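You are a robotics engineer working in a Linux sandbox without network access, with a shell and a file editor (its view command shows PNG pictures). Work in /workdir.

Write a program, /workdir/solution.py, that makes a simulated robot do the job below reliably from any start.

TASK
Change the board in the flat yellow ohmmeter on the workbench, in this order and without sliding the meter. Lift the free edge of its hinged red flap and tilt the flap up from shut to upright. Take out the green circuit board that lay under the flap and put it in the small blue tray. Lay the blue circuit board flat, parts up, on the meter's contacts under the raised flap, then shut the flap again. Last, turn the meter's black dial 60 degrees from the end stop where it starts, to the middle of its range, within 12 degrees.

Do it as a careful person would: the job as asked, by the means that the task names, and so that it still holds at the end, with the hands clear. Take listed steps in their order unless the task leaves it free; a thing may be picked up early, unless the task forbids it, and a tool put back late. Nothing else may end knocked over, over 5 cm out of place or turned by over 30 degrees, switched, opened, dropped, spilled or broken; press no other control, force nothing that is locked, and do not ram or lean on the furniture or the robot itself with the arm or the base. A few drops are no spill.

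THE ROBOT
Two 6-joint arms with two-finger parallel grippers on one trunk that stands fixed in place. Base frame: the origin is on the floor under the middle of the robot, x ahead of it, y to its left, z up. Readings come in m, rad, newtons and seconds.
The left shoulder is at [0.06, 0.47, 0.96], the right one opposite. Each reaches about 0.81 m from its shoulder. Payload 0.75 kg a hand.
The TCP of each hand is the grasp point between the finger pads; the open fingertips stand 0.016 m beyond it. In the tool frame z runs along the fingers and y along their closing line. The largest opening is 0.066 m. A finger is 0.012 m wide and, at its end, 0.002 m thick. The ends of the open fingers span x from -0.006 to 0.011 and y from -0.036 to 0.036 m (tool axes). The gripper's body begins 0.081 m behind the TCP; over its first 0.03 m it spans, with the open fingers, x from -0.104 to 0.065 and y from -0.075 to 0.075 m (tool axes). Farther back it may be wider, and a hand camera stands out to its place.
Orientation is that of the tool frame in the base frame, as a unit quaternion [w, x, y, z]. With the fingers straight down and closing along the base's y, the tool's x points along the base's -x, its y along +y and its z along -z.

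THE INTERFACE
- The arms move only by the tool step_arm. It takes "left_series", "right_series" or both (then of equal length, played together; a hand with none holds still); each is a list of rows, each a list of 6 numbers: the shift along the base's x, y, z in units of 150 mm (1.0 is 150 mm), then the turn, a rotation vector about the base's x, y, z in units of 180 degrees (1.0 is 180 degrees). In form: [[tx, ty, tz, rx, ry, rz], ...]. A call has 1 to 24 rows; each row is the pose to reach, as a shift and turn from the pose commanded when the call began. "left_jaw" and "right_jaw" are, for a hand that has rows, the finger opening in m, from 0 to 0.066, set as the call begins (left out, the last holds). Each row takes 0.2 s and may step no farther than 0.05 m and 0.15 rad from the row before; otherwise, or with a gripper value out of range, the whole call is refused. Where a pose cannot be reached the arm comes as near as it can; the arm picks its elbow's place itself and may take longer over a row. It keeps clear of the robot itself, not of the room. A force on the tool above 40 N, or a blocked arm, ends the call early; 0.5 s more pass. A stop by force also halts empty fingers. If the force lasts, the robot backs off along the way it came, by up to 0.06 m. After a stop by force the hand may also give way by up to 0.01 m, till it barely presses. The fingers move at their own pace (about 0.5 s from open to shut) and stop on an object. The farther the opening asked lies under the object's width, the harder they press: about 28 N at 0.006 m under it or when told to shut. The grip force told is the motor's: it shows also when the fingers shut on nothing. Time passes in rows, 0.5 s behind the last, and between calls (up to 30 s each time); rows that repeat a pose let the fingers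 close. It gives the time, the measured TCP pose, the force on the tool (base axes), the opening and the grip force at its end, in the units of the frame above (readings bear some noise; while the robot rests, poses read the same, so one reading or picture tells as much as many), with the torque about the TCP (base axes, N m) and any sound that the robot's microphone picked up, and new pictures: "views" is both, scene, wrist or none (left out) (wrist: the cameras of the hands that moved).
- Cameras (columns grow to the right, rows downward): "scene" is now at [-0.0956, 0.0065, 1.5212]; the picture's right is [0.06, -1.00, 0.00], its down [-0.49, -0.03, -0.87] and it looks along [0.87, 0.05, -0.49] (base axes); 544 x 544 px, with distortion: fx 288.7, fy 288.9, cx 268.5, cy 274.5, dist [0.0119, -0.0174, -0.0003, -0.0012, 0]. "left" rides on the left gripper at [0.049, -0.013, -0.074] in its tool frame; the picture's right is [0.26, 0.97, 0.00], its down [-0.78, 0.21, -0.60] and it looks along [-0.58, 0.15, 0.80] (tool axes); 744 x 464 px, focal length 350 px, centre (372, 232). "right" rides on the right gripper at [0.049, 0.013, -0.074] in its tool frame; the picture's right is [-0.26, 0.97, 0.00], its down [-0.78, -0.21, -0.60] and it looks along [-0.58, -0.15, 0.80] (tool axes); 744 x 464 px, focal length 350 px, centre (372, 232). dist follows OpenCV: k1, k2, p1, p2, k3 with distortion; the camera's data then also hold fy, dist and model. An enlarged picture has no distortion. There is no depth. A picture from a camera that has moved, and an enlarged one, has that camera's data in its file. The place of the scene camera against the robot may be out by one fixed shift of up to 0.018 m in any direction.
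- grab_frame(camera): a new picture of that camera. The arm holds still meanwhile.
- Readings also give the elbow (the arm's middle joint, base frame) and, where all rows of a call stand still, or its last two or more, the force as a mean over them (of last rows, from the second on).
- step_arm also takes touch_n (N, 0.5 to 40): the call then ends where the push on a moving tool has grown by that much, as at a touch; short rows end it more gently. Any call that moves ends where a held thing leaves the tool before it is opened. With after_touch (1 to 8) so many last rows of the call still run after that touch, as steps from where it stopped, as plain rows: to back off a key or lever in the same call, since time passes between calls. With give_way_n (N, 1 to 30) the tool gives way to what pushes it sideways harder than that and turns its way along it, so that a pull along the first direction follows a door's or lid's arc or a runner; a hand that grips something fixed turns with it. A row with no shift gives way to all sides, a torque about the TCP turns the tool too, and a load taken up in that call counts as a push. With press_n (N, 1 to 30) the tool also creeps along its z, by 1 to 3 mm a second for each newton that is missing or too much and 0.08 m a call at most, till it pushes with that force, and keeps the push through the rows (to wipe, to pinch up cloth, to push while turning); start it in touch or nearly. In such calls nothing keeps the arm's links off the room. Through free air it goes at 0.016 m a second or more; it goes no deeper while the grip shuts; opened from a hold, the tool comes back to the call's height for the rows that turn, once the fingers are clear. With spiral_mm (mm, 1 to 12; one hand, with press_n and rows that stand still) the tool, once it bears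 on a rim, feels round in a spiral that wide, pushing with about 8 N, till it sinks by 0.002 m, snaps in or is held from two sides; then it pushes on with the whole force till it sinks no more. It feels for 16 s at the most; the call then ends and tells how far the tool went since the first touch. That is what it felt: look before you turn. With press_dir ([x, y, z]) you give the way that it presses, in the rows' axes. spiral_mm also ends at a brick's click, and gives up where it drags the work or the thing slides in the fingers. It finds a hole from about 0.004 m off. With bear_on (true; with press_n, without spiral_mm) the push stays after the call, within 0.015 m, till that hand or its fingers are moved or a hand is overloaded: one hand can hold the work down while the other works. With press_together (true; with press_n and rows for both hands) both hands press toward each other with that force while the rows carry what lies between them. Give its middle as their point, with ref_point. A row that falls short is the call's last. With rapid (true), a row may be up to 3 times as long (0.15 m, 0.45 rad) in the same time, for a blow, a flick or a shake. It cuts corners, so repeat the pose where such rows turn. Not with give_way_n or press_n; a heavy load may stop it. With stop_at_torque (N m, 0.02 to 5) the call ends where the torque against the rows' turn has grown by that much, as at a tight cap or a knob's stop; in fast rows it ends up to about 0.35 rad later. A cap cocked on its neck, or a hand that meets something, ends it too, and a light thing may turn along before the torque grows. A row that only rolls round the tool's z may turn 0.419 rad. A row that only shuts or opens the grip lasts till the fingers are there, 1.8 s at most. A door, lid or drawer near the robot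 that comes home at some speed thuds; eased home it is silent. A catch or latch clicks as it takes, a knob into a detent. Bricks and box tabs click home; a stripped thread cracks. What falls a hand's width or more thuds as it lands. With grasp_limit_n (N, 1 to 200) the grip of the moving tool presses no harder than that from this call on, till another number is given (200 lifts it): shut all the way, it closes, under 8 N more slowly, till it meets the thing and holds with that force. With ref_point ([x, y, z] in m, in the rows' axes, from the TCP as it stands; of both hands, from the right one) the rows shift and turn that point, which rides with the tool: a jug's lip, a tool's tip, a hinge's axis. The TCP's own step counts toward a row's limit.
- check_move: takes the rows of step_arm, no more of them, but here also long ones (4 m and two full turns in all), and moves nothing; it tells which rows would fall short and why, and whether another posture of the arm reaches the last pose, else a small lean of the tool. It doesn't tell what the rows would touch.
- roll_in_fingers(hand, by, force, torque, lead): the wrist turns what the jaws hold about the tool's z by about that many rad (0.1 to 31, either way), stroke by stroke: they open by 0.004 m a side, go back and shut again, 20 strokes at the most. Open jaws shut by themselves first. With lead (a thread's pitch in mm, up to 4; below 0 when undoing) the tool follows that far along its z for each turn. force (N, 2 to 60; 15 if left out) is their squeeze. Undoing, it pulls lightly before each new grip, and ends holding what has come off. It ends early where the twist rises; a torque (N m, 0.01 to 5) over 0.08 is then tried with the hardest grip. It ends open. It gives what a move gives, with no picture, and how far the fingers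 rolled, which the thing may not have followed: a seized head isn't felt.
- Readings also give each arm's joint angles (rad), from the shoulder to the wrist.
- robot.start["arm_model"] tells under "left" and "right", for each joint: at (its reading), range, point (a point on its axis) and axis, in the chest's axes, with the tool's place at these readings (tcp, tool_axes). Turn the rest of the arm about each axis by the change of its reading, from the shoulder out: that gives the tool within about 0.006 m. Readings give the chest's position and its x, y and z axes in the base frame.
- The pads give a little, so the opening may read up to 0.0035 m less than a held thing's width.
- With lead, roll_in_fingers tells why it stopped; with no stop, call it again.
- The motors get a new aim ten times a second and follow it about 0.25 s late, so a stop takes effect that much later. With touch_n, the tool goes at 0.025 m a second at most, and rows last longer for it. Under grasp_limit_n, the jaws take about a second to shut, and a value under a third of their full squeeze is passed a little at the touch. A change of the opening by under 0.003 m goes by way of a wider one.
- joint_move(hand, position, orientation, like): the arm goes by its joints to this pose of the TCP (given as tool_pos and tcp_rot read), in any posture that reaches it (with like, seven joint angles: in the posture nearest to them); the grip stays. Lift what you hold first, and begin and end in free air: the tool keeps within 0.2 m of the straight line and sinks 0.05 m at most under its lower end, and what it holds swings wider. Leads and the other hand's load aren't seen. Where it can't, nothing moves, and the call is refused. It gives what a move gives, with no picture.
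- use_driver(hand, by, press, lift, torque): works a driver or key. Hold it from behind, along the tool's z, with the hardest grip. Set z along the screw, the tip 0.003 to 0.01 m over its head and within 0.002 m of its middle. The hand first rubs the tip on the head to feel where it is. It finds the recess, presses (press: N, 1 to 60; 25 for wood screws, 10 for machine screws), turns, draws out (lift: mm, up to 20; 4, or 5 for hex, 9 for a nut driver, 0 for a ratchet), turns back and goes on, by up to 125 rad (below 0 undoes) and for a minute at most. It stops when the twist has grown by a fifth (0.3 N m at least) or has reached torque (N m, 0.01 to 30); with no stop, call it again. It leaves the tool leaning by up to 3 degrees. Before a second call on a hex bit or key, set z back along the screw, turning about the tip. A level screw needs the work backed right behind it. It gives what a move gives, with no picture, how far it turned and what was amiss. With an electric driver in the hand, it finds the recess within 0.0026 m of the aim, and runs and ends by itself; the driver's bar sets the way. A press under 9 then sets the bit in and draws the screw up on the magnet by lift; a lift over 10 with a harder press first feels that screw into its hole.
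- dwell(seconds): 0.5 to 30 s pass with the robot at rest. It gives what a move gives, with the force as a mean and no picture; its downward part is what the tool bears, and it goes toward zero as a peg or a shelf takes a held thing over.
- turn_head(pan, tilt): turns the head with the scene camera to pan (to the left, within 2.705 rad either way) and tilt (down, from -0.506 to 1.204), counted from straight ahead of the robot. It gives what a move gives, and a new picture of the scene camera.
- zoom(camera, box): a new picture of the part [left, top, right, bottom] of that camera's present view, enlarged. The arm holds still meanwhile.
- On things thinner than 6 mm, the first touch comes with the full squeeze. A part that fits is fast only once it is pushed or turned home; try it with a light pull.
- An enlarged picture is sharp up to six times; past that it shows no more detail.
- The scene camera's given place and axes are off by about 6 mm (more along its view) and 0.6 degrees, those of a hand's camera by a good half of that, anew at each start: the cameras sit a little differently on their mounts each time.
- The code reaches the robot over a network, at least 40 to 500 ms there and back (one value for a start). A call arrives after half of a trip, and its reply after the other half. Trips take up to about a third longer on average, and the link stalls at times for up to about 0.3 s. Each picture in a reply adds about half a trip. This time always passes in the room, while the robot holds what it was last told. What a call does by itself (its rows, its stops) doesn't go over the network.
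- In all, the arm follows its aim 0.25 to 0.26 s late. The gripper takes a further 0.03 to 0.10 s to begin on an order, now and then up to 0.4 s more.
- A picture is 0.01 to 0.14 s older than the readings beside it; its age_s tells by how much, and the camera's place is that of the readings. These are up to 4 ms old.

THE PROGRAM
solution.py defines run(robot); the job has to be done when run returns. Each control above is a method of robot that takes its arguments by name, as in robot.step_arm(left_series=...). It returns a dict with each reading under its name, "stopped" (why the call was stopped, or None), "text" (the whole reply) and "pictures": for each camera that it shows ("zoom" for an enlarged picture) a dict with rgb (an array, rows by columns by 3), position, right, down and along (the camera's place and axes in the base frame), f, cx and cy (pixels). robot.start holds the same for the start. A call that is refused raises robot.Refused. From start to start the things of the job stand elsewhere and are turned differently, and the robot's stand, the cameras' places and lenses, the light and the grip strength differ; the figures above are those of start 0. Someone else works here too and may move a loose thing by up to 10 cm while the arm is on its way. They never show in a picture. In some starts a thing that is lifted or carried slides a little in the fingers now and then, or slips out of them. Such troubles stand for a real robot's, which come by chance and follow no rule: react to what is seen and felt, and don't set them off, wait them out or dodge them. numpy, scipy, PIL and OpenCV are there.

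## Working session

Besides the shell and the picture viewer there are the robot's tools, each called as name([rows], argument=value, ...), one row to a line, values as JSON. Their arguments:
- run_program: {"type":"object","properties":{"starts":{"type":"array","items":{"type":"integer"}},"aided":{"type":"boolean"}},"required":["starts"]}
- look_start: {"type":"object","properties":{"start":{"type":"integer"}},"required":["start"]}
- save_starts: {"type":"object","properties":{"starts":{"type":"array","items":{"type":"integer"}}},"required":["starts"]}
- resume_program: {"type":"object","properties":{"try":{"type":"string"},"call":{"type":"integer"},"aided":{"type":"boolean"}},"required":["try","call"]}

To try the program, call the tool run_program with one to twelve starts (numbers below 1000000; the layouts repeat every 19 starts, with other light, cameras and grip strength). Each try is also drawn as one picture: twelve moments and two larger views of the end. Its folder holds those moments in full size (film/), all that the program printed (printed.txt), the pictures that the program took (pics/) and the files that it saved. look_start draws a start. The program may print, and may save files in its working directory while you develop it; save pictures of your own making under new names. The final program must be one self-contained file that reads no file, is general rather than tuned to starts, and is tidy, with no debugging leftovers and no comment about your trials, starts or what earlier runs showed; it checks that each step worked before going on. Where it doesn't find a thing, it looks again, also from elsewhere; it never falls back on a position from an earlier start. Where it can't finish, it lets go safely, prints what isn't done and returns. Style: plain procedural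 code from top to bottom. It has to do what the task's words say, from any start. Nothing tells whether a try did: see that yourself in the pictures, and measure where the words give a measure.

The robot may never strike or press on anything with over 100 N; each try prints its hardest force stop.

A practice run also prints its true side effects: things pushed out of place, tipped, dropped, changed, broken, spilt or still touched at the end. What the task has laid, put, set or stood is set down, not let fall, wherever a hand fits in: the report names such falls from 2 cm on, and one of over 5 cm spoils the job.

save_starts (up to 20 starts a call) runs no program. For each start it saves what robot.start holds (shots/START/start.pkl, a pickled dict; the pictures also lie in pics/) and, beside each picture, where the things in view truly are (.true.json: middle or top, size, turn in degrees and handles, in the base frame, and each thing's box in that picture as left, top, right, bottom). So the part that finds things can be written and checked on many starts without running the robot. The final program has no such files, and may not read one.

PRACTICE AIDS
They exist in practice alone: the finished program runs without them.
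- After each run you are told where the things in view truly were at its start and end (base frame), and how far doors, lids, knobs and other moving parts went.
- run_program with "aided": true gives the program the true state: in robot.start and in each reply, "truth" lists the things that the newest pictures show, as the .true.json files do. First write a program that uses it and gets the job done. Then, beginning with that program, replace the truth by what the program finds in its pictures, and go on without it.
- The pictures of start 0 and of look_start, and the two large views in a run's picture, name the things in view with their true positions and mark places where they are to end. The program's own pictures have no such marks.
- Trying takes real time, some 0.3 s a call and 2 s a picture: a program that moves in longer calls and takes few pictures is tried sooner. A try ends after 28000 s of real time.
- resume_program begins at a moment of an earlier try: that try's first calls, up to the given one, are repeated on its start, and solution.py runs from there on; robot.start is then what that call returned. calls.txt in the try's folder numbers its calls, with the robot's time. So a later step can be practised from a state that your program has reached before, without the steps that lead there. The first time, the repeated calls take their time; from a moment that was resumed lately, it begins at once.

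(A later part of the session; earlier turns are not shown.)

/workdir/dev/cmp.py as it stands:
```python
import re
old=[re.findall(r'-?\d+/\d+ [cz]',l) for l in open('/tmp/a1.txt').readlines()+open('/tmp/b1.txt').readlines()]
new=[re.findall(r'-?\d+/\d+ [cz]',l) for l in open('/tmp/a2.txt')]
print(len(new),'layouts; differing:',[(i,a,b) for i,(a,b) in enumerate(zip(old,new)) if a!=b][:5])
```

```bash
cd /workdir && sed -i "/wrapf('draw_nearer'/d" dev/q1.py && python3 dev/final.py && cp solution.py dev/final_050.py && rm -rf src_050 && cp -r src src_050 && python3 -c "import solution"; (timeout 400 python3 dev/q1.py none $(seq 0 18) > /tmp/a2.txt 2>&1) & timeout 400 python3 dev/q1.py blue 98 364 421 136 592 3 554 | cut -c1-110; wait; python3 dev/cmp.py
```

```text
unused top-level: [] dups: []
glide undefined {'opening', 'stride'}
1819 lines; longest 120 ; odd blanks 0
98(3) BAD [ 727 -167] R732 [Trouble: the blue board is out of reach.] [Trouble: the blue board is out of reach
364(3) OK [ 750 -185] R746 | pick r 53/49 c-25 r588 lay meter -27/49 z34 r584 1s
421(3) OK [ 750 -182] R747 | pick r 48/49 c-25 r580 lay meter -27/49 z34 r584 0s
136(3) OK [ 762 -199] R753 | pick r 47/49 c-25 r585 lay meter -27/49 z34 r584 0s
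592(3) OK [ 772 -212] R757 | pick r 48/53 c-25 r586 lay meter -27/53 z34 r581 1s
3(3) OK [ 778 -205] R765 | pick r 12/49 c-25 r581 lay meter 91/49 z34 r567 | pick r 0/33 c25 r562 lay meter 20
554(3) OK [ 796 -241] R771 | pick r 22/49 c-25 r585 lay meter -31/49 z34 r578 | pick r 10/33 c25 r542 lay mete
19 layouts; differing: []
```

run_program(starts=[401,402,403,404,405,406,407,408,409,410,411,412])

```text
start 401: the program ran to its end; ended at 225 s after 110 calls; force stops 0; side effects: none; picture: runs/050_start401/film.png
truly, at the start (base frame, m): ohmmeter clamp middle [0.6, -0.063, 0.871], turned to -0.0 degrees (shut 0.0, open 100.0); circuit board middle [0.608, -0.063, 0.84], turned 90.0 degrees; parts tray middle [0.664, 0.188, 0.812], turned -152.0 degrees; circuit board middle [0.696, -0.166, 0.806], turned -24.0 degrees; ohmmeter contacts top [0.608, -0.063, 0.834], turned -90.0 degrees; ohmmeter range dial middle [0.586, 0.032, 0.846], turned to -0.0 degrees (shut 0.0, open 120.0); ohmmeter middle [0.608, -0.013, 0.833], turned -90.0 degrees; battery middle [0.59, -0.233, 0.807], turned -180.0 degrees
truly, at the end (base frame, m): ohmmeter clamp middle [0.6, -0.063, 0.871], turned to -0.0 degrees (shut 0.0, open 100.0); circuit board middle [0.664, 0.184, 0.81], turned 118.0 degrees; parts tray middle [0.664, 0.188, 0.812], turned -152.0 degrees; circuit board middle [0.603, -0.067, 0.84], turned -87.0 degrees; ohmmeter contacts top [0.608, -0.063, 0.834], turned -90.0 degrees; ohmmeter range dial middle [0.587, 0.032, 0.846], turned to 59.6 degrees (shut 0.0, open 120.0); hand brush middle [0.615, -0.68, 0.839], turned 93.0 degrees
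truly, parts that move: ohmmeter clamp turns from 0 (shut) to 100 (open) degrees: -0 at the start, -0 to 91.9 on the way, -0 at the end; ohmmeter range dial turns from 0 (shut) to 120 (open) degrees: -0 at the start, -0 to 59.6 on the way, 59.6 at the end; pillar drill chuck guard turns from 0 (shut) to 120 (open) degrees: 0 at the start, 0 to 0 on the way, 0 at the end; pillar drill chuck turns from 0 (shut) to 360 (open) degrees: 0 at the start, 0 to 0 on the way, 0 at the end; pillar drill quill slides from 0 (shut) to 60 (open) mm: -0 at the start, -0 to -0 on the way, -0 at the end; pillar drill feed lever turns from 0 (shut) to 90 (open) degrees: -0 at the start, -0 to -0 on the way, -0 at the end; workshop bench third drawer slides from 0 (shut) to 330 (open) mm: 0 at the start, 0 to 0 on the way, 0 at the end; soldering station temperature dial turns from 0 (shut) to 180 (open) degrees: 0 at the start, 0 to 0 on the way, 0 at the end
The board is changed and the dial is set.

start 402: the program ran to its end; ended at 280 s after 125 calls; force stops 0; side effects: none; picture: runs/050_start402/film.png
truly, at the start (base frame, m): ohmmeter clamp middle [0.6, -0.135, 0.871], turned to -0.0 degrees (shut 0.0, open 100.0); circuit board middle [0.608, -0.135, 0.84], turned 90.0 degrees; parts tray middle [0.624, 0.131, 0.812], turned 136.0 degrees; circuit board middle [0.725, -0.237, 0.806], turned 168.0 degrees; ohmmeter range dial middle [0.586, -0.04, 0.846], turned to -0.0 degrees (shut 0.0, open 120.0); ohmmeter middle [0.608, -0.085, 0.833], turned -90.0 degrees; battery middle [0.59, -0.305, 0.807], turned 180.0 degrees
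truly, at the end (base frame, m): ohmmeter clamp middle [0.6, -0.135, 0.871], turned to -0.0 degrees (shut 0.0, open 100.0); circuit board middle [0.623, 0.131, 0.81], turned 134.0 degrees; parts tray middle [0.624, 0.131, 0.812], turned 136.0 degrees; circuit board middle [0.608, -0.135, 0.84], turned 90.0 degrees; ohmmeter contacts top [0.608, -0.135, 0.834], turned -90.0 degrees; ohmmeter range dial middle [0.586, -0.04, 0.846], turned to 60.2 degrees (shut 0.0, open 120.0)
truly, parts that move: ohmmeter clamp turns from 0 (shut) to 100 (open) degrees: -0 at the start, -0 to 92.1 on the way, -0 at the end; ohmmeter range dial turns from 0 (shut) to 120 (open) degrees: -0 at the start, -0 to 60.2 on the way, 60.2 at the end; pillar drill chuck guard turns from 0 (shut) to 120 (open) degrees: 0 at the start, 0 to 0 on the way, 0 at the end; pillar drill chuck turns from 0 (shut) to 360 (open) degrees: 0 at the start, 0 to 0 on the way, 0 at the end; pillar drill quill slides from 0 (shut) to 60 (open) mm: -0 at the start, -0 to -0 on the way, -0 at the end; disc sander switch turns from 0 (shut) to 50 (open) degrees: -0 at the start, -0 to -0 on the way, -0 at the end; workshop bench second drawer slides from 0 (shut) to 330 (open) mm: 0 at the start, 0 to 0 on the way, 0 at the end; pillar drill feed lever turns from 0 (shut) to 90 (open) degrees: -0 at the start, -0 to -0 on the way, -0 at the end
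The board is changed and the dial is set.

start 403: the program ran to its end; ended at 402 s after 167 calls; force stops 1, the hardest at 40 N; side effects: none; picture: runs/050_start403/film.png
truly, at the start (base frame, m): ohmmeter clamp middle [0.6, -0.04, 0.871], turned to -0.0 degrees (shut 0.0, open 100.0); circuit board middle [0.608, -0.04, 0.84], turned 90.0 degrees; parts tray middle [0.686, 0.218, 0.812], turned 162.0 degrees; circuit board middle [0.7, -0.15, 0.806], turned 83.0 degrees; ohmmeter range dial middle [0.586, 0.055, 0.846], turned to -0.0 degrees (shut 0.0, open 120.0); ohmmeter middle [0.608, 0.01, 0.833], turned -90.0 degrees; battery middle [0.59, -0.21, 0.807], turned -180.0 degrees
truly, at the end (base frame, m): ohmmeter clamp middle [0.6, -0.04, 0.871], turned to -0.0 degrees (shut 0.0, open 100.0); circuit board middle [0.705, 0.211, 0.81], turned 66.0 degrees; parts tray middle [0.687, 0.218, 0.812], turned 162.0 degrees; circuit board middle [0.609, -0.04, 0.84], turned 90.0 degrees; ohmmeter range dial middle [0.585, 0.055, 0.846], turned to 60.6 degrees (shut 0.0, open 120.0); pillar drill chuck guard middle [0.826, 0.176, 0.966], turned to 0.0 degrees (shut 0.0, open 120.0); pillar drill chuck middle [0.87, 0.18, 0.957], turned to 0.0 degrees (shut 0.0, open 360.0); ohmmeter middle [0.608, 0.01, 0.833], turned -90.0 degrees; pillar drill quill middle [0.87, 0.18, 1.038], slid to -0.0 (shut 0.0, open 0.06); printed bracket middle [0.67, 0.5, 0.819], turned 130.0 degrees; solder wire dispenser middle [0.848, -0.05, 0.806], turned -90.0 degrees; pillar drill feed lever middle [0.882, 0.127, 1.15], turned to -0.0 degrees (shut 0.0, open 90.0); disc sander disc middle [0.882, 0.53, 0.9], turned to -0.0 degrees (shut 0.0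, open 360.0); workshop bench second drawer middle [0.744, 0.54, 0.698], slid to 0.0 (shut 0.0, open 0.33); hand brush middle [0.615, -0.53, 0.839], turned 93.0 degrees; pillar drill cord middle [1.082, 0.123, 0.901]
truly, parts that move: ohmmeter clamp turns from 0 (shut) to 100 (open) degrees: -0 at the start, -0 to 93.1 on the way, -0 at the end; ohmmeter range dial turns from 0 (shut) to 120 (open) degrees: -0 at the start, -0 to 60.6 on the way, 60.6 at the end; pillar drill chuck guard turns from 0 (shut) to 120 (open) degrees: 0 at the start, 0 to 0 on the way, 0 at the end; pillar drill chuck turns from 0 (shut) to 360 (open) degrees: 0 at the start, 0 to 0 on the way, 0 at the end; pillar drill quill slides from 0 (shut) to 60 (open) mm: -0 at the start, -0 to -0 on the way, -0 at the end; disc sander switch turns from 0 (shut) to 50 (open) degrees: -0 at the start, -0 to -0 on the way, -0 at the end; pillar drill feed lever turns from 0 (shut) to 90 (open) degrees: -0 at the start, -0 to -0 on the way, -0 at the end; workshop bench second drawer slides from 0 (shut) to 330 (open) mm: 0 at the start, 0 to 0 on the way, 0 at the end
The board is changed and the dial is set.

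start 404: the program ran to its end; ended at 256 s after 109 calls; force stops 0; side effects: none; picture: runs/050_start404/film.png
truly, at the start (base frame, m): ohmmeter clamp middle [0.6, -0.074, 0.871], turned to -0.0 degrees (shut 0.0, open 100.0); circuit board middle [0.608, -0.074, 0.84], turned 90.0 degrees; parts tray middle [0.646, 0.19, 0.812], turned -76.0 degrees; circuit board middle [0.698, -0.229, 0.806], turned 12.0 degrees; ohmmeter range dial middle [0.586, 0.021, 0.846], turned to -0.0 degrees (shut 0.0, open 120.0); battery middle [0.59, -0.244, 0.807], turned -180.0 degrees; ohmmeter middle [0.608, -0.024, 0.833], turned -90.0 degrees
truly, at the end (base frame, m): ohmmeter clamp middle [0.6, -0.074, 0.871], turned to -0.0 degrees (shut 0.0, open 100.0); circuit board middle [0.646, 0.188, 0.81], turned 104.0 degrees; parts tray middle [0.646, 0.19, 0.812], turned -76.0 degrees; circuit board middle [0.608, -0.074, 0.84], turned 91.0 degrees; ohmmeter contacts top [0.608, -0.074, 0.834], turned -90.0 degrees; ohmmeter range dial middle [0.586, 0.021, 0.846], turned to 59.6 degrees (shut 0.0, open 120.0); hand brush middle [0.615, -0.68, 0.839], turned 93.0 degrees
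truly, parts that move: ohmmeter clamp turns from 0 (shut) to 100 (open) degrees: -0 at the start, -0 to 93 on the way, -0 at the end; ohmmeter range dial turns from 0 (shut) to 120 (open) degrees: -0 at the start, -0 to 59.6 on the way, 59.6 at the end; pillar drill chuck guard turns from 0 (shut) to 120 (open) degrees: 0 at the start, 0 to 0 on the way, 0 at the end; pillar drill chuck turns from 0 (shut) to 360 (open) degrees: 0 at the start, 0 to 0 on the way, 0 at the end; pillar drill quill slides from 0 (shut) to 60 (open) mm: -0 at the start, -0 to -0 on the way, -0 at the end; pillar drill feed lever turns from 0 (shut) to 90 (open) degrees: -0 at the start, -0 to -0 on the way, -0 at the end; disc sander switch turns from 0 (shut) to 50 (open) degrees: -0 at the start, -0 to -0 on the way, -0 at the end; workshop bench third drawer slides from 0 (shut) to 330 (open) mm: 0 at the start, 0 to 0 on the way, 0 at the end
The board is changed and the dial is set.

start 405: the program ran to its end; ended at 271 s after 115 calls; force stops 0; side effects: none; picture: runs/050_start405/film.png
truly, at the start (base frame, m): ohmmeter clamp middle [0.6, -0.111, 0.871], turned to -0.0 degrees (shut 0.0, open 100.0); circuit board middle [0.608, -0.111, 0.84], turned 90.0 degrees; parts tray middle [0.659, 0.231, 0.812], turned 52.0 degrees; circuit board middle [0.686, -0.233, 0.806], turned -115.0 degrees; ohmmeter range dial middle [0.586, -0.016, 0.846], turned to -0.0 degrees (shut 0.0, open 120.0); ohmmeter middle [0.608, -0.061, 0.833], turned -90.0 degrees
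truly, at the end (base frame, m): ohmmeter clamp middle [0.6, -0.111, 0.871], turned to -0.0 degrees (shut 0.0, open 100.0); circuit board middle [0.664, 0.225, 0.81], turned 143.0 degrees; parts tray middle [0.658, 0.231, 0.812], turned 52.0 degrees; circuit board middle [0.605, -0.111, 0.84], turned -90.0 degrees; ohmmeter contacts top [0.608, -0.111, 0.834], turned -90.0 degrees; ohmmeter range dial middle [0.586, -0.016, 0.846], turned to 59.8 degrees (shut 0.0, open 120.0)
truly, parts that move: ohmmeter clamp turns from 0 (shut) to 100 (open) degrees: -0 at the start, -0 to 92.4 on the way, -0 at the end; ohmmeter range dial turns from 0 (shut) to 120 (open) degrees: -0 at the start, -0 to 59.8 on the way, 59.8 at the end; pillar drill chuck guard turns from 0 (shut) to 120 (open) degrees: 0 at the start, 0 to 0 on the way, 0 at the end; pillar drill chuck turns from 0 (shut) to 360 (open) degrees: 0 at the start, 0 to 0 on the way, 0 at the end; pillar drill quill slides from 0 (shut) to 60 (open) mm: -0 at the start, -0 to -0 on the way, -0 at the end; pillar drill feed lever turns from 0 (shut) to 90 (open) degrees: -0 at the start, -0 to -0 on the way, -0 at the end; pillar drill switch turns from 0 (shut) to 50 (open) degrees: -0 at the start, -0 to -0 on the way, -0 at the end; workshop bench third drawer slides from 0 (shut) to 330 (open) mm: 0 at the start, 0 to 0 on the way, 0 at the end
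The board is changed and the dial is set.

start 406: the program ran to its end; ended at 250 s after 119 calls; force stops 0; side effects: none; picture: runs/050_start406/film.png
truly, at the start (base frame, m): ohmmeter clamp middle [0.6, -0.045, 0.871], turned to -0.0 degrees (shut 0.0, open 100.0); circuit board middle [0.608, -0.045, 0.84], turned 90.0 degrees; parts tray middle [0.588, 0.208, 0.812], turned 90.0 degrees; circuit board middle [0.579, -0.165, 0.806], turned 3.0 degrees; ohmmeter range dial middle [0.586, 0.05, 0.846], turned to -0.0 degrees (shut 0.0, open 120.0); battery middle [0.59, -0.215, 0.807], turned 180.0 degrees; ohmmeter middle [0.608, 0.005, 0.833], turned -90.0 degrees
truly, at the end (base frame, m): ohmmeter clamp middle [0.6, -0.045, 0.871], turned to -0.0 degrees (shut 0.0, open 100.0); circuit board middle [0.596, 0.204, 0.81], turned -178.0 degrees; parts tray middle [0.591, 0.203, 0.812], turned 91.0 degrees; circuit board middle [0.608, -0.046, 0.84], turned 90.0 degrees; ohmmeter contacts top [0.608, -0.045, 0.834], turned -90.0 degrees; ohmmeter range dial middle [0.585, 0.05, 0.846], turned to 60.3 degrees (shut 0.0, open 120.0); hand brush middle [0.615, -0.68, 0.839], turned 93.0 degrees
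truly, parts that move: ohmmeter clamp turns from 0 (shut) to 100 (open) degrees: -0 at the start, -0 to 93.2 on the way, -0 at the end; ohmmeter range dial turns from 0 (shut) to 120 (open) degrees: -0 at the start, -0 to 60.3 on the way, 60.3 at the end; pillar drill chuck guard turns from 0 (shut) to 120 (open) degrees: 0 at the start, 0 to 0 on the way, 0 at the end; pillar drill chuck turns from 0 (shut) to 360 (open) degrees: 0 at the start, 0 to 0 on the way, 0 at the end; pillar drill quill slides from 0 (shut) to 60 (open) mm: -0 at the start, -0 to -0 on the way, -0 at the end; pillar drill feed lever turns from 0 (shut) to 90 (open) degrees: -0 at the start, -0 to -0 on the way, -0 at the end; disc sander switch turns from 0 (shut) to 50 (open) degrees: -0 at the start, -0 to -0 on the way, -0 at the end; workshop bench third drawer slides from 0 (shut) to 330 (open) mm: 0 at the start, 0 to 0 on the way, 0 at the end
The board is changed and the dial is set.

start 407: the program ran to its end; ended at 283 s after 140 calls; force stops 0; side effects: none; picture: runs/050_start407/film.png
truly, at the start (base frame, m): ohmmeter clamp middle [0.637, -0.16, 0.871], turned to -0.0 degrees (shut 0.0, open 100.0); circuit board middle [0.645, -0.16, 0.84], turned 90.0 degrees; parts tray middle [0.614, 0.212, 0.812], turned 24.0 degrees; circuit board middle [0.592, -0.279, 0.806], turned 173.0 degrees; ohmmeter range dial middle [0.623, -0.065, 0.846], turned to -0.0 degrees (shut 0.0, open 120.0); ohmmeter middle [0.645, -0.11, 0.833], turned -90.0 degrees
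truly, at the end (base frame, m): ohmmeter clamp middle [0.637, -0.159, 0.871], turned to -0.0 degrees (shut 0.0, open 100.0); circuit board middle [0.618, 0.204, 0.81], turned 115.0 degrees; parts tray middle [0.614, 0.212, 0.812], turned 24.0 degrees; circuit board middle [0.646, -0.156, 0.84], turned 89.0 degrees; ohmmeter range dial middle [0.624, -0.064, 0.846], turned to 60.4 degrees (shut 0.0, open 120.0); hand brush middle [0.615, -0.68, 0.839], turned 93.0 degrees
truly, parts that move: ohmmeter clamp turns from 0 (shut) to 100 (open) degrees: -0 at the start, -0 to 92.6 on the way, -0 at the end; ohmmeter range dial turns from 0 (shut) to 120 (open) degrees: -0 at the start, -0 to 60.4 on the way, 60.4 at the end; pillar drill chuck guard turns from 0 (shut) to 120 (open) degrees: 0 at the start, 0 to 0 on the way, 0 at the end; pillar drill chuck turns from 0 (shut) to 360 (open) degrees: 0 at the start, 0 to 0 on the way, 0 at the end; pillar drill quill slides from 0 (shut) to 60 (open) mm: -0 at the start, -0 to -0 on the way, -0 at the end; pillar drill feed lever turns from 0 (shut) to 90 (open) degrees: -0 at the start, -0 to -0 on the way, -0 at the end; soldering station temperature dial turns from 0 (shut) to 180 (open) degrees: 0 at the start, 0 to 0 on the way, 0 at the end; workshop bench third drawer slides from 0 (shut) to 330 (open) mm: 0 at the start, 0 to 0 on the way, 0 at the end
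The board is changed and the dial is set.

start 408: the program ran to its end; ended at 282 s after 125 calls; force stops 0; side effects: none; picture: runs/050_start408/film.png
truly, at the start (base frame, m): ohmmeter clamp middle [0.6, -0.142, 0.871], turned to -0.0 degrees (shut 0.0, open 100.0); circuit board middle [0.608, -0.142, 0.84], turned 90.0 degrees; parts tray middle [0.6, 0.095, 0.812], turned -171.0 degrees; circuit board middle [0.61, -0.243, 0.806], turned 118.0 degrees; ohmmeter range dial middle [0.586, -0.047, 0.846], turned to -0.0 degrees (shut 0.0, open 120.0); battery middle [0.59, -0.312, 0.807], turned 180.0 degrees; ohmmeter middle [0.608, -0.092, 0.833], turned -90.0 degrees
truly, at the end (base frame, m): ohmmeter clamp middle [0.6, -0.141, 0.871], turned to -0.0 degrees (shut 0.0, open 100.0); circuit board middle [0.597, 0.094, 0.81], turned -170.0 degrees; parts tray middle [0.6, 0.095, 0.812], turned -171.0 degrees; circuit board middle [0.605, -0.141, 0.84], turned 90.0 degrees; ohmmeter range dial middle [0.586, -0.046, 0.846], turned to 60.8 degrees (shut 0.0, open 120.0); hand brush middle [0.615, -0.63, 0.839], turned 93.0 degrees
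truly, parts that move: ohmmeter clamp turns from 0 (shut) to 100 (open) degrees: -0 at the start, -0 to 94.4 on the way, -0 at the end; ohmmeter range dial turns from 0 (shut) to 120 (open) degrees: -0 at the start, -0 to 60.8 on the way, 60.8 at the end; pillar drill chuck guard turns from 0 (shut) to 120 (open) degrees: 0 at the start, 0 to 0 on the way, 0 at the end; pillar drill chuck turns from 0 (shut) to 360 (open) degrees: 0 at the start, 0 to 0 on the way, 0 at the end; pillar drill quill slides from 0 (shut) to 60 (open) mm: -0 at the start, -0 to -0 on the way, -0 at the end; pillar drill feed lever turns from 0 (shut) to 90 (open) degrees: -0 at the start, -0 to -0 on the way, -0 at the end; soldering station temperature dial turns from 0 (shut) to 180 (open) degrees: 0 at the start, 0 to 0 on the way, 0 at the end; workshop bench third drawer slides from 0 (shut) to 330 (open) mm: 0 at the start, 0 to 0 on the way, 0 at the end
The board is changed and the dial is set.

start 409: the program ran to its end; ended at 254 s after 120 calls; force stops 0; side effects: none; picture: runs/050_start409/film.png
truly, at the start (base frame, m): ohmmeter clamp middle [0.6, -0.105, 0.871], turned to -0.0 degrees (shut 0.0, open 100.0); circuit board middle [0.608, -0.105, 0.84], turned 90.0 degrees; parts tray middle [0.641, 0.141, 0.812], turned -93.0 degrees; circuit board middle [0.664, -0.273, 0.806], turned 104.0 degrees; ohmmeter range dial middle [0.586, -0.01, 0.846], turned to -0.0 degrees (shut 0.0, open 120.0); battery middle [0.59, -0.275, 0.807], turned -180.0 degrees; ohmmeter middle [0.608, -0.055, 0.833], turned -90.0 degrees
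truly, at the end (base frame, m): ohmmeter clamp middle [0.6, -0.105, 0.871], turned to -0.0 degrees (shut 0.0, open 100.0); circuit board middle [0.649, 0.139, 0.81], turned 178.0 degrees; parts tray middle [0.64, 0.141, 0.812], turned -94.0 degrees; circuit board middle [0.61, -0.106, 0.84], turned 90.0 degrees; ohmmeter contacts top [0.608, -0.105, 0.834], turned -90.0 degrees; ohmmeter range dial middle [0.586, -0.01, 0.846], turned to 60.3 degrees (shut 0.0, open 120.0)
truly, parts that move: ohmmeter clamp turns from 0 (shut) to 100 (open) degrees: -0 at the start, -0 to 91.9 on the way, -0 at the end; ohmmeter range dial turns from 0 (shut) to 120 (open) degrees: -0 at the start, -0 to 60.3 on the way, 60.3 at the end; pillar drill chuck guard turns from 0 (shut) to 120 (open) degrees: 0 at the start, 0 to 0 on the way, 0 at the end; pillar drill chuck turns from 0 (shut) to 360 (open) degrees: 0 at the start, 0 to 0 on the way, 0 at the end; pillar drill quill slides from 0 (shut) to 60 (open) mm: -0 at the start, -0 to -0 on the way, -0 at the end; pillar drill feed lever turns from 0 (shut) to 90 (open) degrees: -0 at the start, -0 to -0 on the way, -0 at the end; pillar drill switch turns from 0 (shut) to 50 (open) degrees: -0 at the start, -0 to -0 on the way, -0 at the end; workshop bench third drawer slides from 0 (shut) to 330 (open) mm: 0 at the start, 0 to 0 on the way, 0 at the end
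The board is changed and the dial is set.

start 410: the program ran to its end; ended at 244 s after 120 calls; force stops 0; side effects: none; picture: runs/050_start410/film.png
truly, at the start (base frame, m): ohmmeter clamp middle [0.6, -0.105, 0.871], turned to -0.0 degrees (shut 0.0, open 100.0); circuit board middle [0.608, -0.105, 0.84], turned 90.0 degrees; parts tray middle [0.604, 0.2, 0.812], turned 59.0 degrees; circuit board middle [0.675, -0.249, 0.806], turned 108.0 degrees; ohmmeter range dial middle [0.586, -0.01, 0.846], turned to -0.0 degrees (shut 0.0, open 120.0); ohmmeter middle [0.608, -0.055, 0.833], turned -90.0 degrees; battery middle [0.59, -0.275, 0.807], turned -180.0 degrees
truly, at the end (base frame, m): ohmmeter clamp middle [0.6, -0.105, 0.871], turned to -0.0 degrees (shut 0.0, open 100.0); circuit board middle [0.601, 0.198, 0.81], turned 149.0 degrees; parts tray middle [0.601, 0.197, 0.812], turned 59.0 degrees; circuit board middle [0.608, -0.105, 0.84], turned 89.0 degrees; ohmmeter contacts top [0.608, -0.105, 0.834], turned -90.0 degrees; ohmmeter range dial middle [0.586, -0.01, 0.846], turned to 60.6 degrees (shut 0.0, open 120.0); hand brush middle [0.615, -0.68, 0.839], turned 93.0 degrees
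truly, parts that move: ohmmeter clamp turns from 0 (shut) to 100 (open) degrees: -0 at the start, -0 to 93.2 on the way, -0 at the end; ohmmeter range dial turns from 0 (shut) to 120 (open) degrees: -0 at the start, -0 to 60.6 on the way, 60.6 at the end; pillar drill chuck guard turns from 0 (shut) to 120 (open) degrees: 0 at the start, 0 to 0 on the way, 0 at the end; pillar drill chuck turns from 0 (shut) to 360 (open) degrees: 0 at the start, 0 to 0 on the way, 0 at the end; pillar drill quill slides from 0 (shut) to 60 (open) mm: -0 at the start, -0 to -0 on the way, -0 at the end; pillar drill feed lever turns from 0 (shut) to 90 (open) degrees: -0 at the start, -0 to -0 on the way, -0 at the end; soldering station temperature dial turns from 0 (shut) to 180 (open) degrees: 0 at the start, 0 to 0 on the way, 0 at the end; workshop bench third drawer slides from 0 (shut) to 330 (open) mm: 0 at the start, 0 to 0 on the way, 0 at the end
The board is changed and the dial is set.

start 411: the program ran to its end; ended at 260 s after 132 calls; force stops 0; side effects: none; picture: runs/050_start411/film.png
truly, at the start (base frame, m): ohmmeter clamp middle [0.627, -0.16, 0.871], turned to -0.0 degrees (shut 0.0, open 100.0); circuit board middle [0.635, -0.16, 0.84], turned 90.0 degrees; parts tray middle [0.612, 0.22, 0.812], turned -177.0 degrees; circuit board middle [0.696, -0.276, 0.806], turned 103.0 degrees; ohmmeter range dial middle [0.613, -0.065, 0.846], turned to -0.0 degrees (shut 0.0, open 120.0); battery middle [0.617, -0.33, 0.807], turned 180.0 degrees; ohmmeter middle [0.635, -0.11, 0.833], turned -90.0 degrees
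truly, at the end (base frame, m): ohmmeter clamp middle [0.627, -0.159, 0.871], turned to -0.0 degrees (shut 0.0, open 100.0); circuit board middle [0.609, 0.218, 0.81], turned 92.0 degrees; parts tray middle [0.609, 0.22, 0.812], turned -178.0 degrees; circuit board middle [0.633, -0.16, 0.84], turned 90.0 degrees; ohmmeter contacts top [0.636, -0.159, 0.834], turned -91.0 degrees; ohmmeter range dial middle [0.615, -0.063, 0.846], turned to 59.7 degrees (shut 0.0, open 120.0); hand brush middle [0.615, -0.68, 0.839], turned 93.0 degrees
truly, parts that move: ohmmeter clamp turns from 0 (shut) to 100 (open) degrees: -0 at the start, -0 to 92.1 on the way, -0 at the end; ohmmeter range dial turns from 0 (shut) to 120 (open) degrees: -0 at the start, -0 to 59.7 on the way, 59.7 at the end; pillar drill chuck guard turns from 0 (shut) to 120 (open) degrees: 0 at the start, 0 to 0 on the way, 0 at the end; pillar drill chuck turns from 0 (shut) to 360 (open) degrees: 0 at the start, 0 to 0 on the way, 0 at the end; pillar drill quill slides from 0 (shut) to 60 (open) mm: -0 at the start, -0 to -0 on the way, -0 at the end; pillar drill feed lever turns from 0 (shut) to 90 (open) degrees: -0 at the start, -0 to -0 on the way, -0 at the end; soldering station temperature dial turns from 0 (shut) to 180 (open) degrees: 0 at the start, 0 to 0 on the way, 0 at the end; workshop bench third drawer slides from 0 (shut) to 330 (open) mm: 0 at the start, 0 to 0 on the way, 0 at the end
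The board is changed and the dial is set.

start 412: the program ran to its end; ended at 287 s after 141 calls; force stops 0; side effects: none; picture: runs/050_start412/film.png
truly, at the start (base frame, m): ohmmeter clamp middle [0.631, -0.16, 0.871], turned to -0.0 degrees (shut 0.0, open 100.0); circuit board middle [0.639, -0.16, 0.84], turned 90.0 degrees; parts tray middle [0.615, 0.114, 0.812], turned 173.0 degrees; circuit board middle [0.635, -0.271, 0.806], turned 1.0 degrees; ohmmeter range dial middle [0.617, -0.065, 0.846], turned to -0.0 degrees (shut 0.0, open 120.0)
truly, at the end (base frame, m): ohmmeter clamp middle [0.631, -0.159, 0.871], turned to -0.0 degrees (shut 0.0, open 100.0); circuit board middle [0.616, 0.109, 0.81], turned 175.0 degrees; parts tray middle [0.614, 0.112, 0.812], turned 174.0 degrees; circuit board middle [0.638, -0.158, 0.84], turned 90.0 degrees; ohmmeter range dial middle [0.618, -0.063, 0.846], turned to 60.9 degrees (shut 0.0, open 120.0); hand brush middle [0.615, -0.68, 0.839], turned 93.0 degrees
truly, parts that move: ohmmeter clamp turns from 0 (shut) to 100 (open) degrees: -0 at the start, -0 to 93.7 on the way, -0 at the end; ohmmeter range dial turns from 0 (shut) to 120 (open) degrees: -0 at the start, -0 to 60.9 on the way, 60.9 at the end; pillar drill chuck guard turns from 0 (shut) to 120 (open) degrees: 0 at the start, 0 to 0 on the way, 0 at the end; pillar drill chuck turns from 0 (shut) to 360 (open) degrees: 0 at the start, 0 to 0 on the way, 0 at the end; pillar drill quill slides from 0 (shut) to 60 (open) mm: -0 at the start, -0 to -0 on the way, -0 at the end; pillar drill feed lever turns from 0 (shut) to 90 (open) degrees: -0 at the start, -0 to -0 on the way, -0 at the end; soldering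 station temperature dial turns from 0 (shut) to 180 (open) degrees: 0 at the start, 0 to 0 on the way, 0 at the end; workshop bench third drawer slides from 0 (shut) to 330 (open) mm: 0 at the start, 0 to 0 on the way, 0 at the end
The board is changed and the dial is set.
```

```bash
cd /workdir && cmp solution.py dev/final_050.py && echo same && wc -l solution.py && ls runs | tail -15 && ls runs/050_start403 && cat runs/050_start403/printed.txt | head -50
```

```text
same
1818 solution.py
049_start352
049_start353
049_start364
050_start401
050_start402
050_start403
050_start404
050_start405
050_start406
050_start407
050_start408
050_start409
050_start410
050_start411
050_start412
calls.txt
film
film.png
pics
printed.txt
solution.py
The board is changed and the dial is set.
```

```bash
cd /workdir && grep -n -i -E "stop|force" runs/050_start403/calls.txt | head -20; wc -l runs/050_start403/calls.txt; head -5 runs/050_start403/calls.txt | cut -c1-300
```

```text
167 runs/050_start403/calls.txt
1 1.3 s turn_head
2 3.5 s joint_move
3 6.0 s joint_move
4 6.3 s grab_frame
5 6.8 s zoom
```

View /workdir/runs/050_start403/film.png

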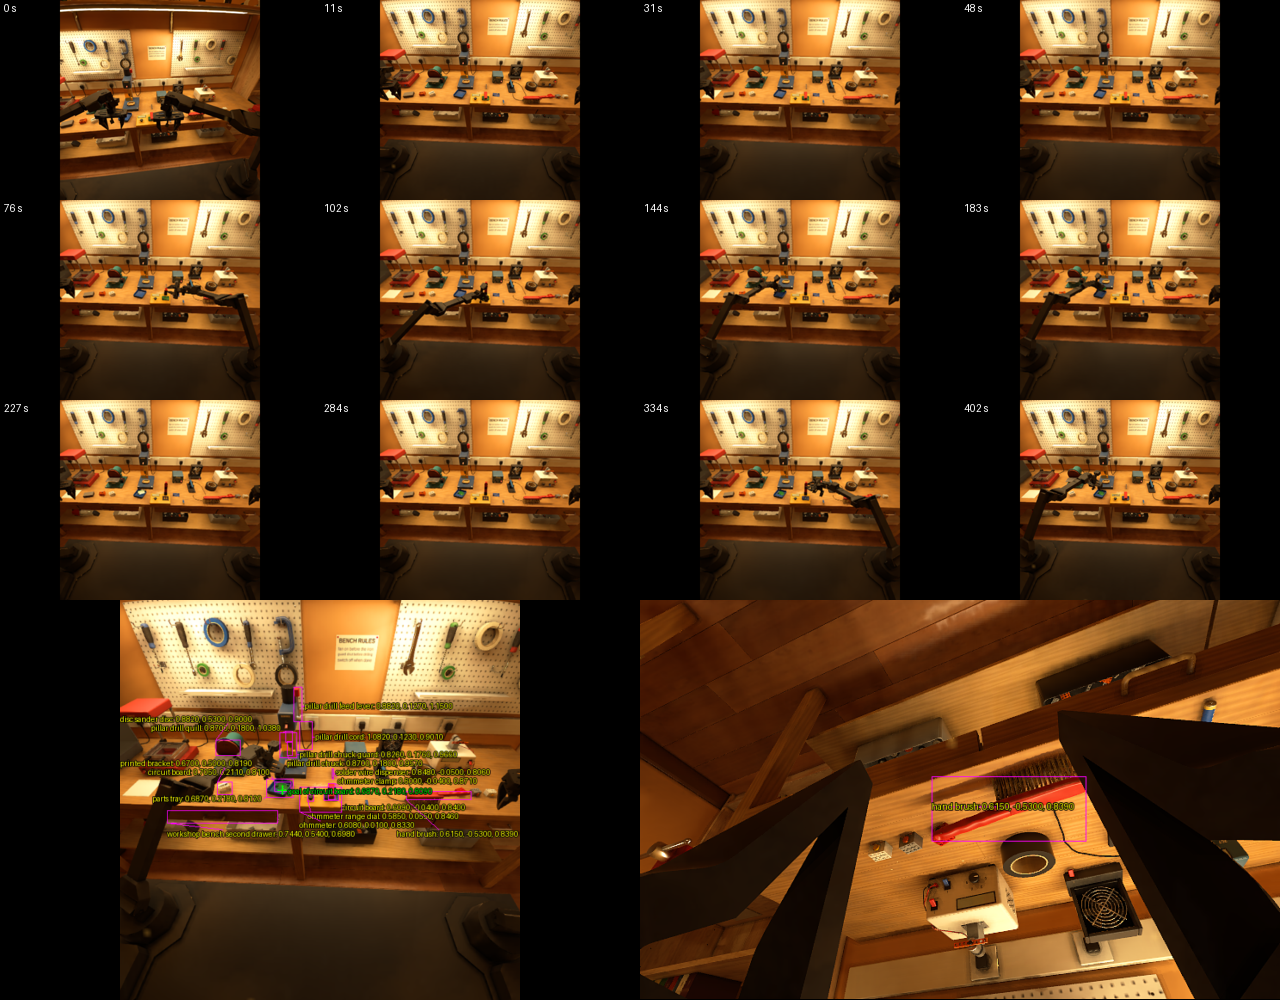

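```bash
cd /workdir && cat runs/050_start403/calls.txt | awk '{printf "%s:%s:%s  ", $1,$2,$4; for(i=5;i<=NF;i++) printf "%s ", $i} END{print ""}' | fold -w 200; ls runs/050_start403/pics | grep png | tr '\n' ' '
```

```text
1:1.3:turn_head  2:3.5:joint_move  3:6.0:joint_move  4:6.3:grab_frame  5:6.8:zoom  6:9.5:turn_head  7:10.0:zoom  8:10.6:grab_frame  9:11.1:zoom  10:11.9:zoom  11:16.5:zoom  12:16.9:zoom  13:24.1:step_
arm  14:25.2:step_arm  15:30.6:step_arm  16:30.9:grab_frame  17:31.4:zoom  18:37.0:step_arm  19:38.0:step_arm  20:41.7:step_arm  21:42.7:step_arm  22:48.4:step_arm  23:53.5:step_arm  24:54.5:step_arm 
 25:55.4:zoom  26:61.7:step_arm  27:62.8:step_arm  28:63.8:step_arm  29:65.5:step_arm  30:66.6:step_arm  31:68.7:step_arm  32:70.5:step_arm  33:76.1:step_arm  34:80.5:step_arm  35:81.9:step_arm  36:84
.2:step_arm  37:84.5:zoom  38:90.5:step_arm  39:96.3:step_arm  40:97.3:step_arm  41:98.3:step_arm  42:100.5:step_arm  43:101.5:step_arm  44:103.4:step_arm  45:105.2:step_arm  46:107.1:step_arm  47:108
.1:step_arm  48:116.0:step_arm  49:118.8:step_arm  50:119.8:step_arm  51:144.4:step_arm  52:147.4:step_arm  53:148.4:step_arm  54:149.9:step_arm  55:150.5:zoom  56:151.0:zoom  57:151.7:grab_frame  58:
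152.2:zoom  59:152.9:zoom  60:156.9:zoom  61:157.4:zoom  62:162.9:step_arm  63:163.2:zoom  64:170.7:step_arm  65:173.2:step_arm  66:174.2:joint_move  67:175.6:step_arm  68:176.6:step_arm  69:181.6:ste
p_arm  70:182.6:step_arm  71:184.3:step_arm  72:184.8:zoom  73:187.7:step_arm  74:189.9:step_arm  75:191.7:step_arm  76:194.7:step_arm  77:195.7:step_arm  78:197.0:zoom  79:197.5:zoom  80:198.1:zoom  
81:203.8:step_arm  82:204.1:grab_frame  83:204.6:zoom  84:205.2:zoom  85:208.4:zoom  86:208.9:zoom  87:215.2:step_arm  88:216.2:step_arm  89:221.0:zoom  90:226.7:step_arm  91:227.0:grab_frame  92:227.
5:zoom  93:228.6:zoom  94:229.6:zoom  95:248.9:step_arm  96:249.9:step_arm  97:251.8:step_arm  98:252.8:step_arm  99:254.9:step_arm  100:256.7:step_arm  101:258.5:step_arm  102:259.6:step_arm  103:264
.9:step_arm  104:265.9:step_arm  105:267.2:step_arm  106:270.1:step_arm  107:272.0:step_arm  108:273.8:step_arm  109:276.8:step_arm  110:277.8:step_arm  111:283.6:step_arm  112:288.8:step_arm  113:289
.8:step_arm  114:291.8:step_arm  115:292.8:step_arm  116:294.7:step_arm  117:296.5:step_arm  118:298.4:step_arm  119:299.4:step_arm  120:304.9:step_arm  121:305.9:step_arm  122:307.4:step_arm  123:309
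.3:step_arm  124:310.7:step_arm  125:312.9:step_arm  126:315.9:step_arm  127:316.9:step_arm  128:317.6:zoom  129:323.9:step_arm  130:326.5:step_arm  131:327.5:step_arm  132:329.2:step_arm  133:330.2:s
tep_arm  134:332.4:step_arm  135:334.2:step_arm  136:339.8:step_arm  137:344.2:step_arm  138:345.8:step_arm  139:348.1:step_arm  140:348.4:zoom  141:353.6:step_arm  142:353.9:zoom  143:360.0:step_arm 
 144:361.0:step_arm  145:363.1:step_arm  146:364.1:step_arm  147:366.4:step_arm  148:368.2:step_arm  149:373.2:step_arm  150:374.8:step_arm  151:377.1:step_arm  152:382.3:step_arm  153:382.6:zoom  154
:383.2:zoom  155:383.7:zoom  156:384.4:zoom  157:384.9:zoom  158:385.6:grab_frame  159:386.0:zoom  160:386.7:zoom  161:389.9:zoom  162:390.4:zoom  163:397.0:step_arm  164:398.1:step_arm  165:399.7:zoo
m  166:400.3:zoom  167:401.2:zoom  
000_left.png 000_right.png 000_scene.png 001_scene.png 004_scene.png 005_zoom.png 006_scene.png 007_zoom.png 008_scene.png 009_zoom.png 010_zoom.png 011_zoom.png 013_zoom.png 016_left.png 019_scene.png 020_zoom.png 023_left.png 025_left.png 031_right.png 032_zoom.png 036_right.png 038_right.png 048_zoom.png 054_left.png 056_left.png 062_left.png 066_left.png 067_left.png 070_left.png 071_left.png 072_zoom.png 073_zoom.png 074_scene.png 075_zoom.png 076_zoom.png 077_zoom.png 078_zoom.png 081_zoom.png 087_left.png 089_left.png 091_left.png 092_zoom.png 098_left.png 099_zoom.png 100_zoom.png 101_zoom.png 103_scene.png 104_zoom.png 105_zoom.png 106_zoom.png 107_zoom.png 110_left.png 111_zoom.png 114_scene.png 115_zoom.png 116_zoom.png 117_zoom.png 120_left.png 122_left.png 126_left.png 129_left.png 130_left.png 135_left.png 139_right.png 141_right.png 145_right.png 148_right.png 149_right.png 155_right.png 156_zoom.png 159_right.png 161_right.png 169_zoom.png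 172_zoom.png 174_left.png 176_left.png 184_zoom.png 185_zoom.png 186_zoom.png 187_zoom.png 188_zoom.png 189_scene.png 190_zoom.png 191_zoom.png 192_zoom.png 193_zoom.png 195_left.png 196_zoom.png 197_zoom.png 198_zoom.png 
```

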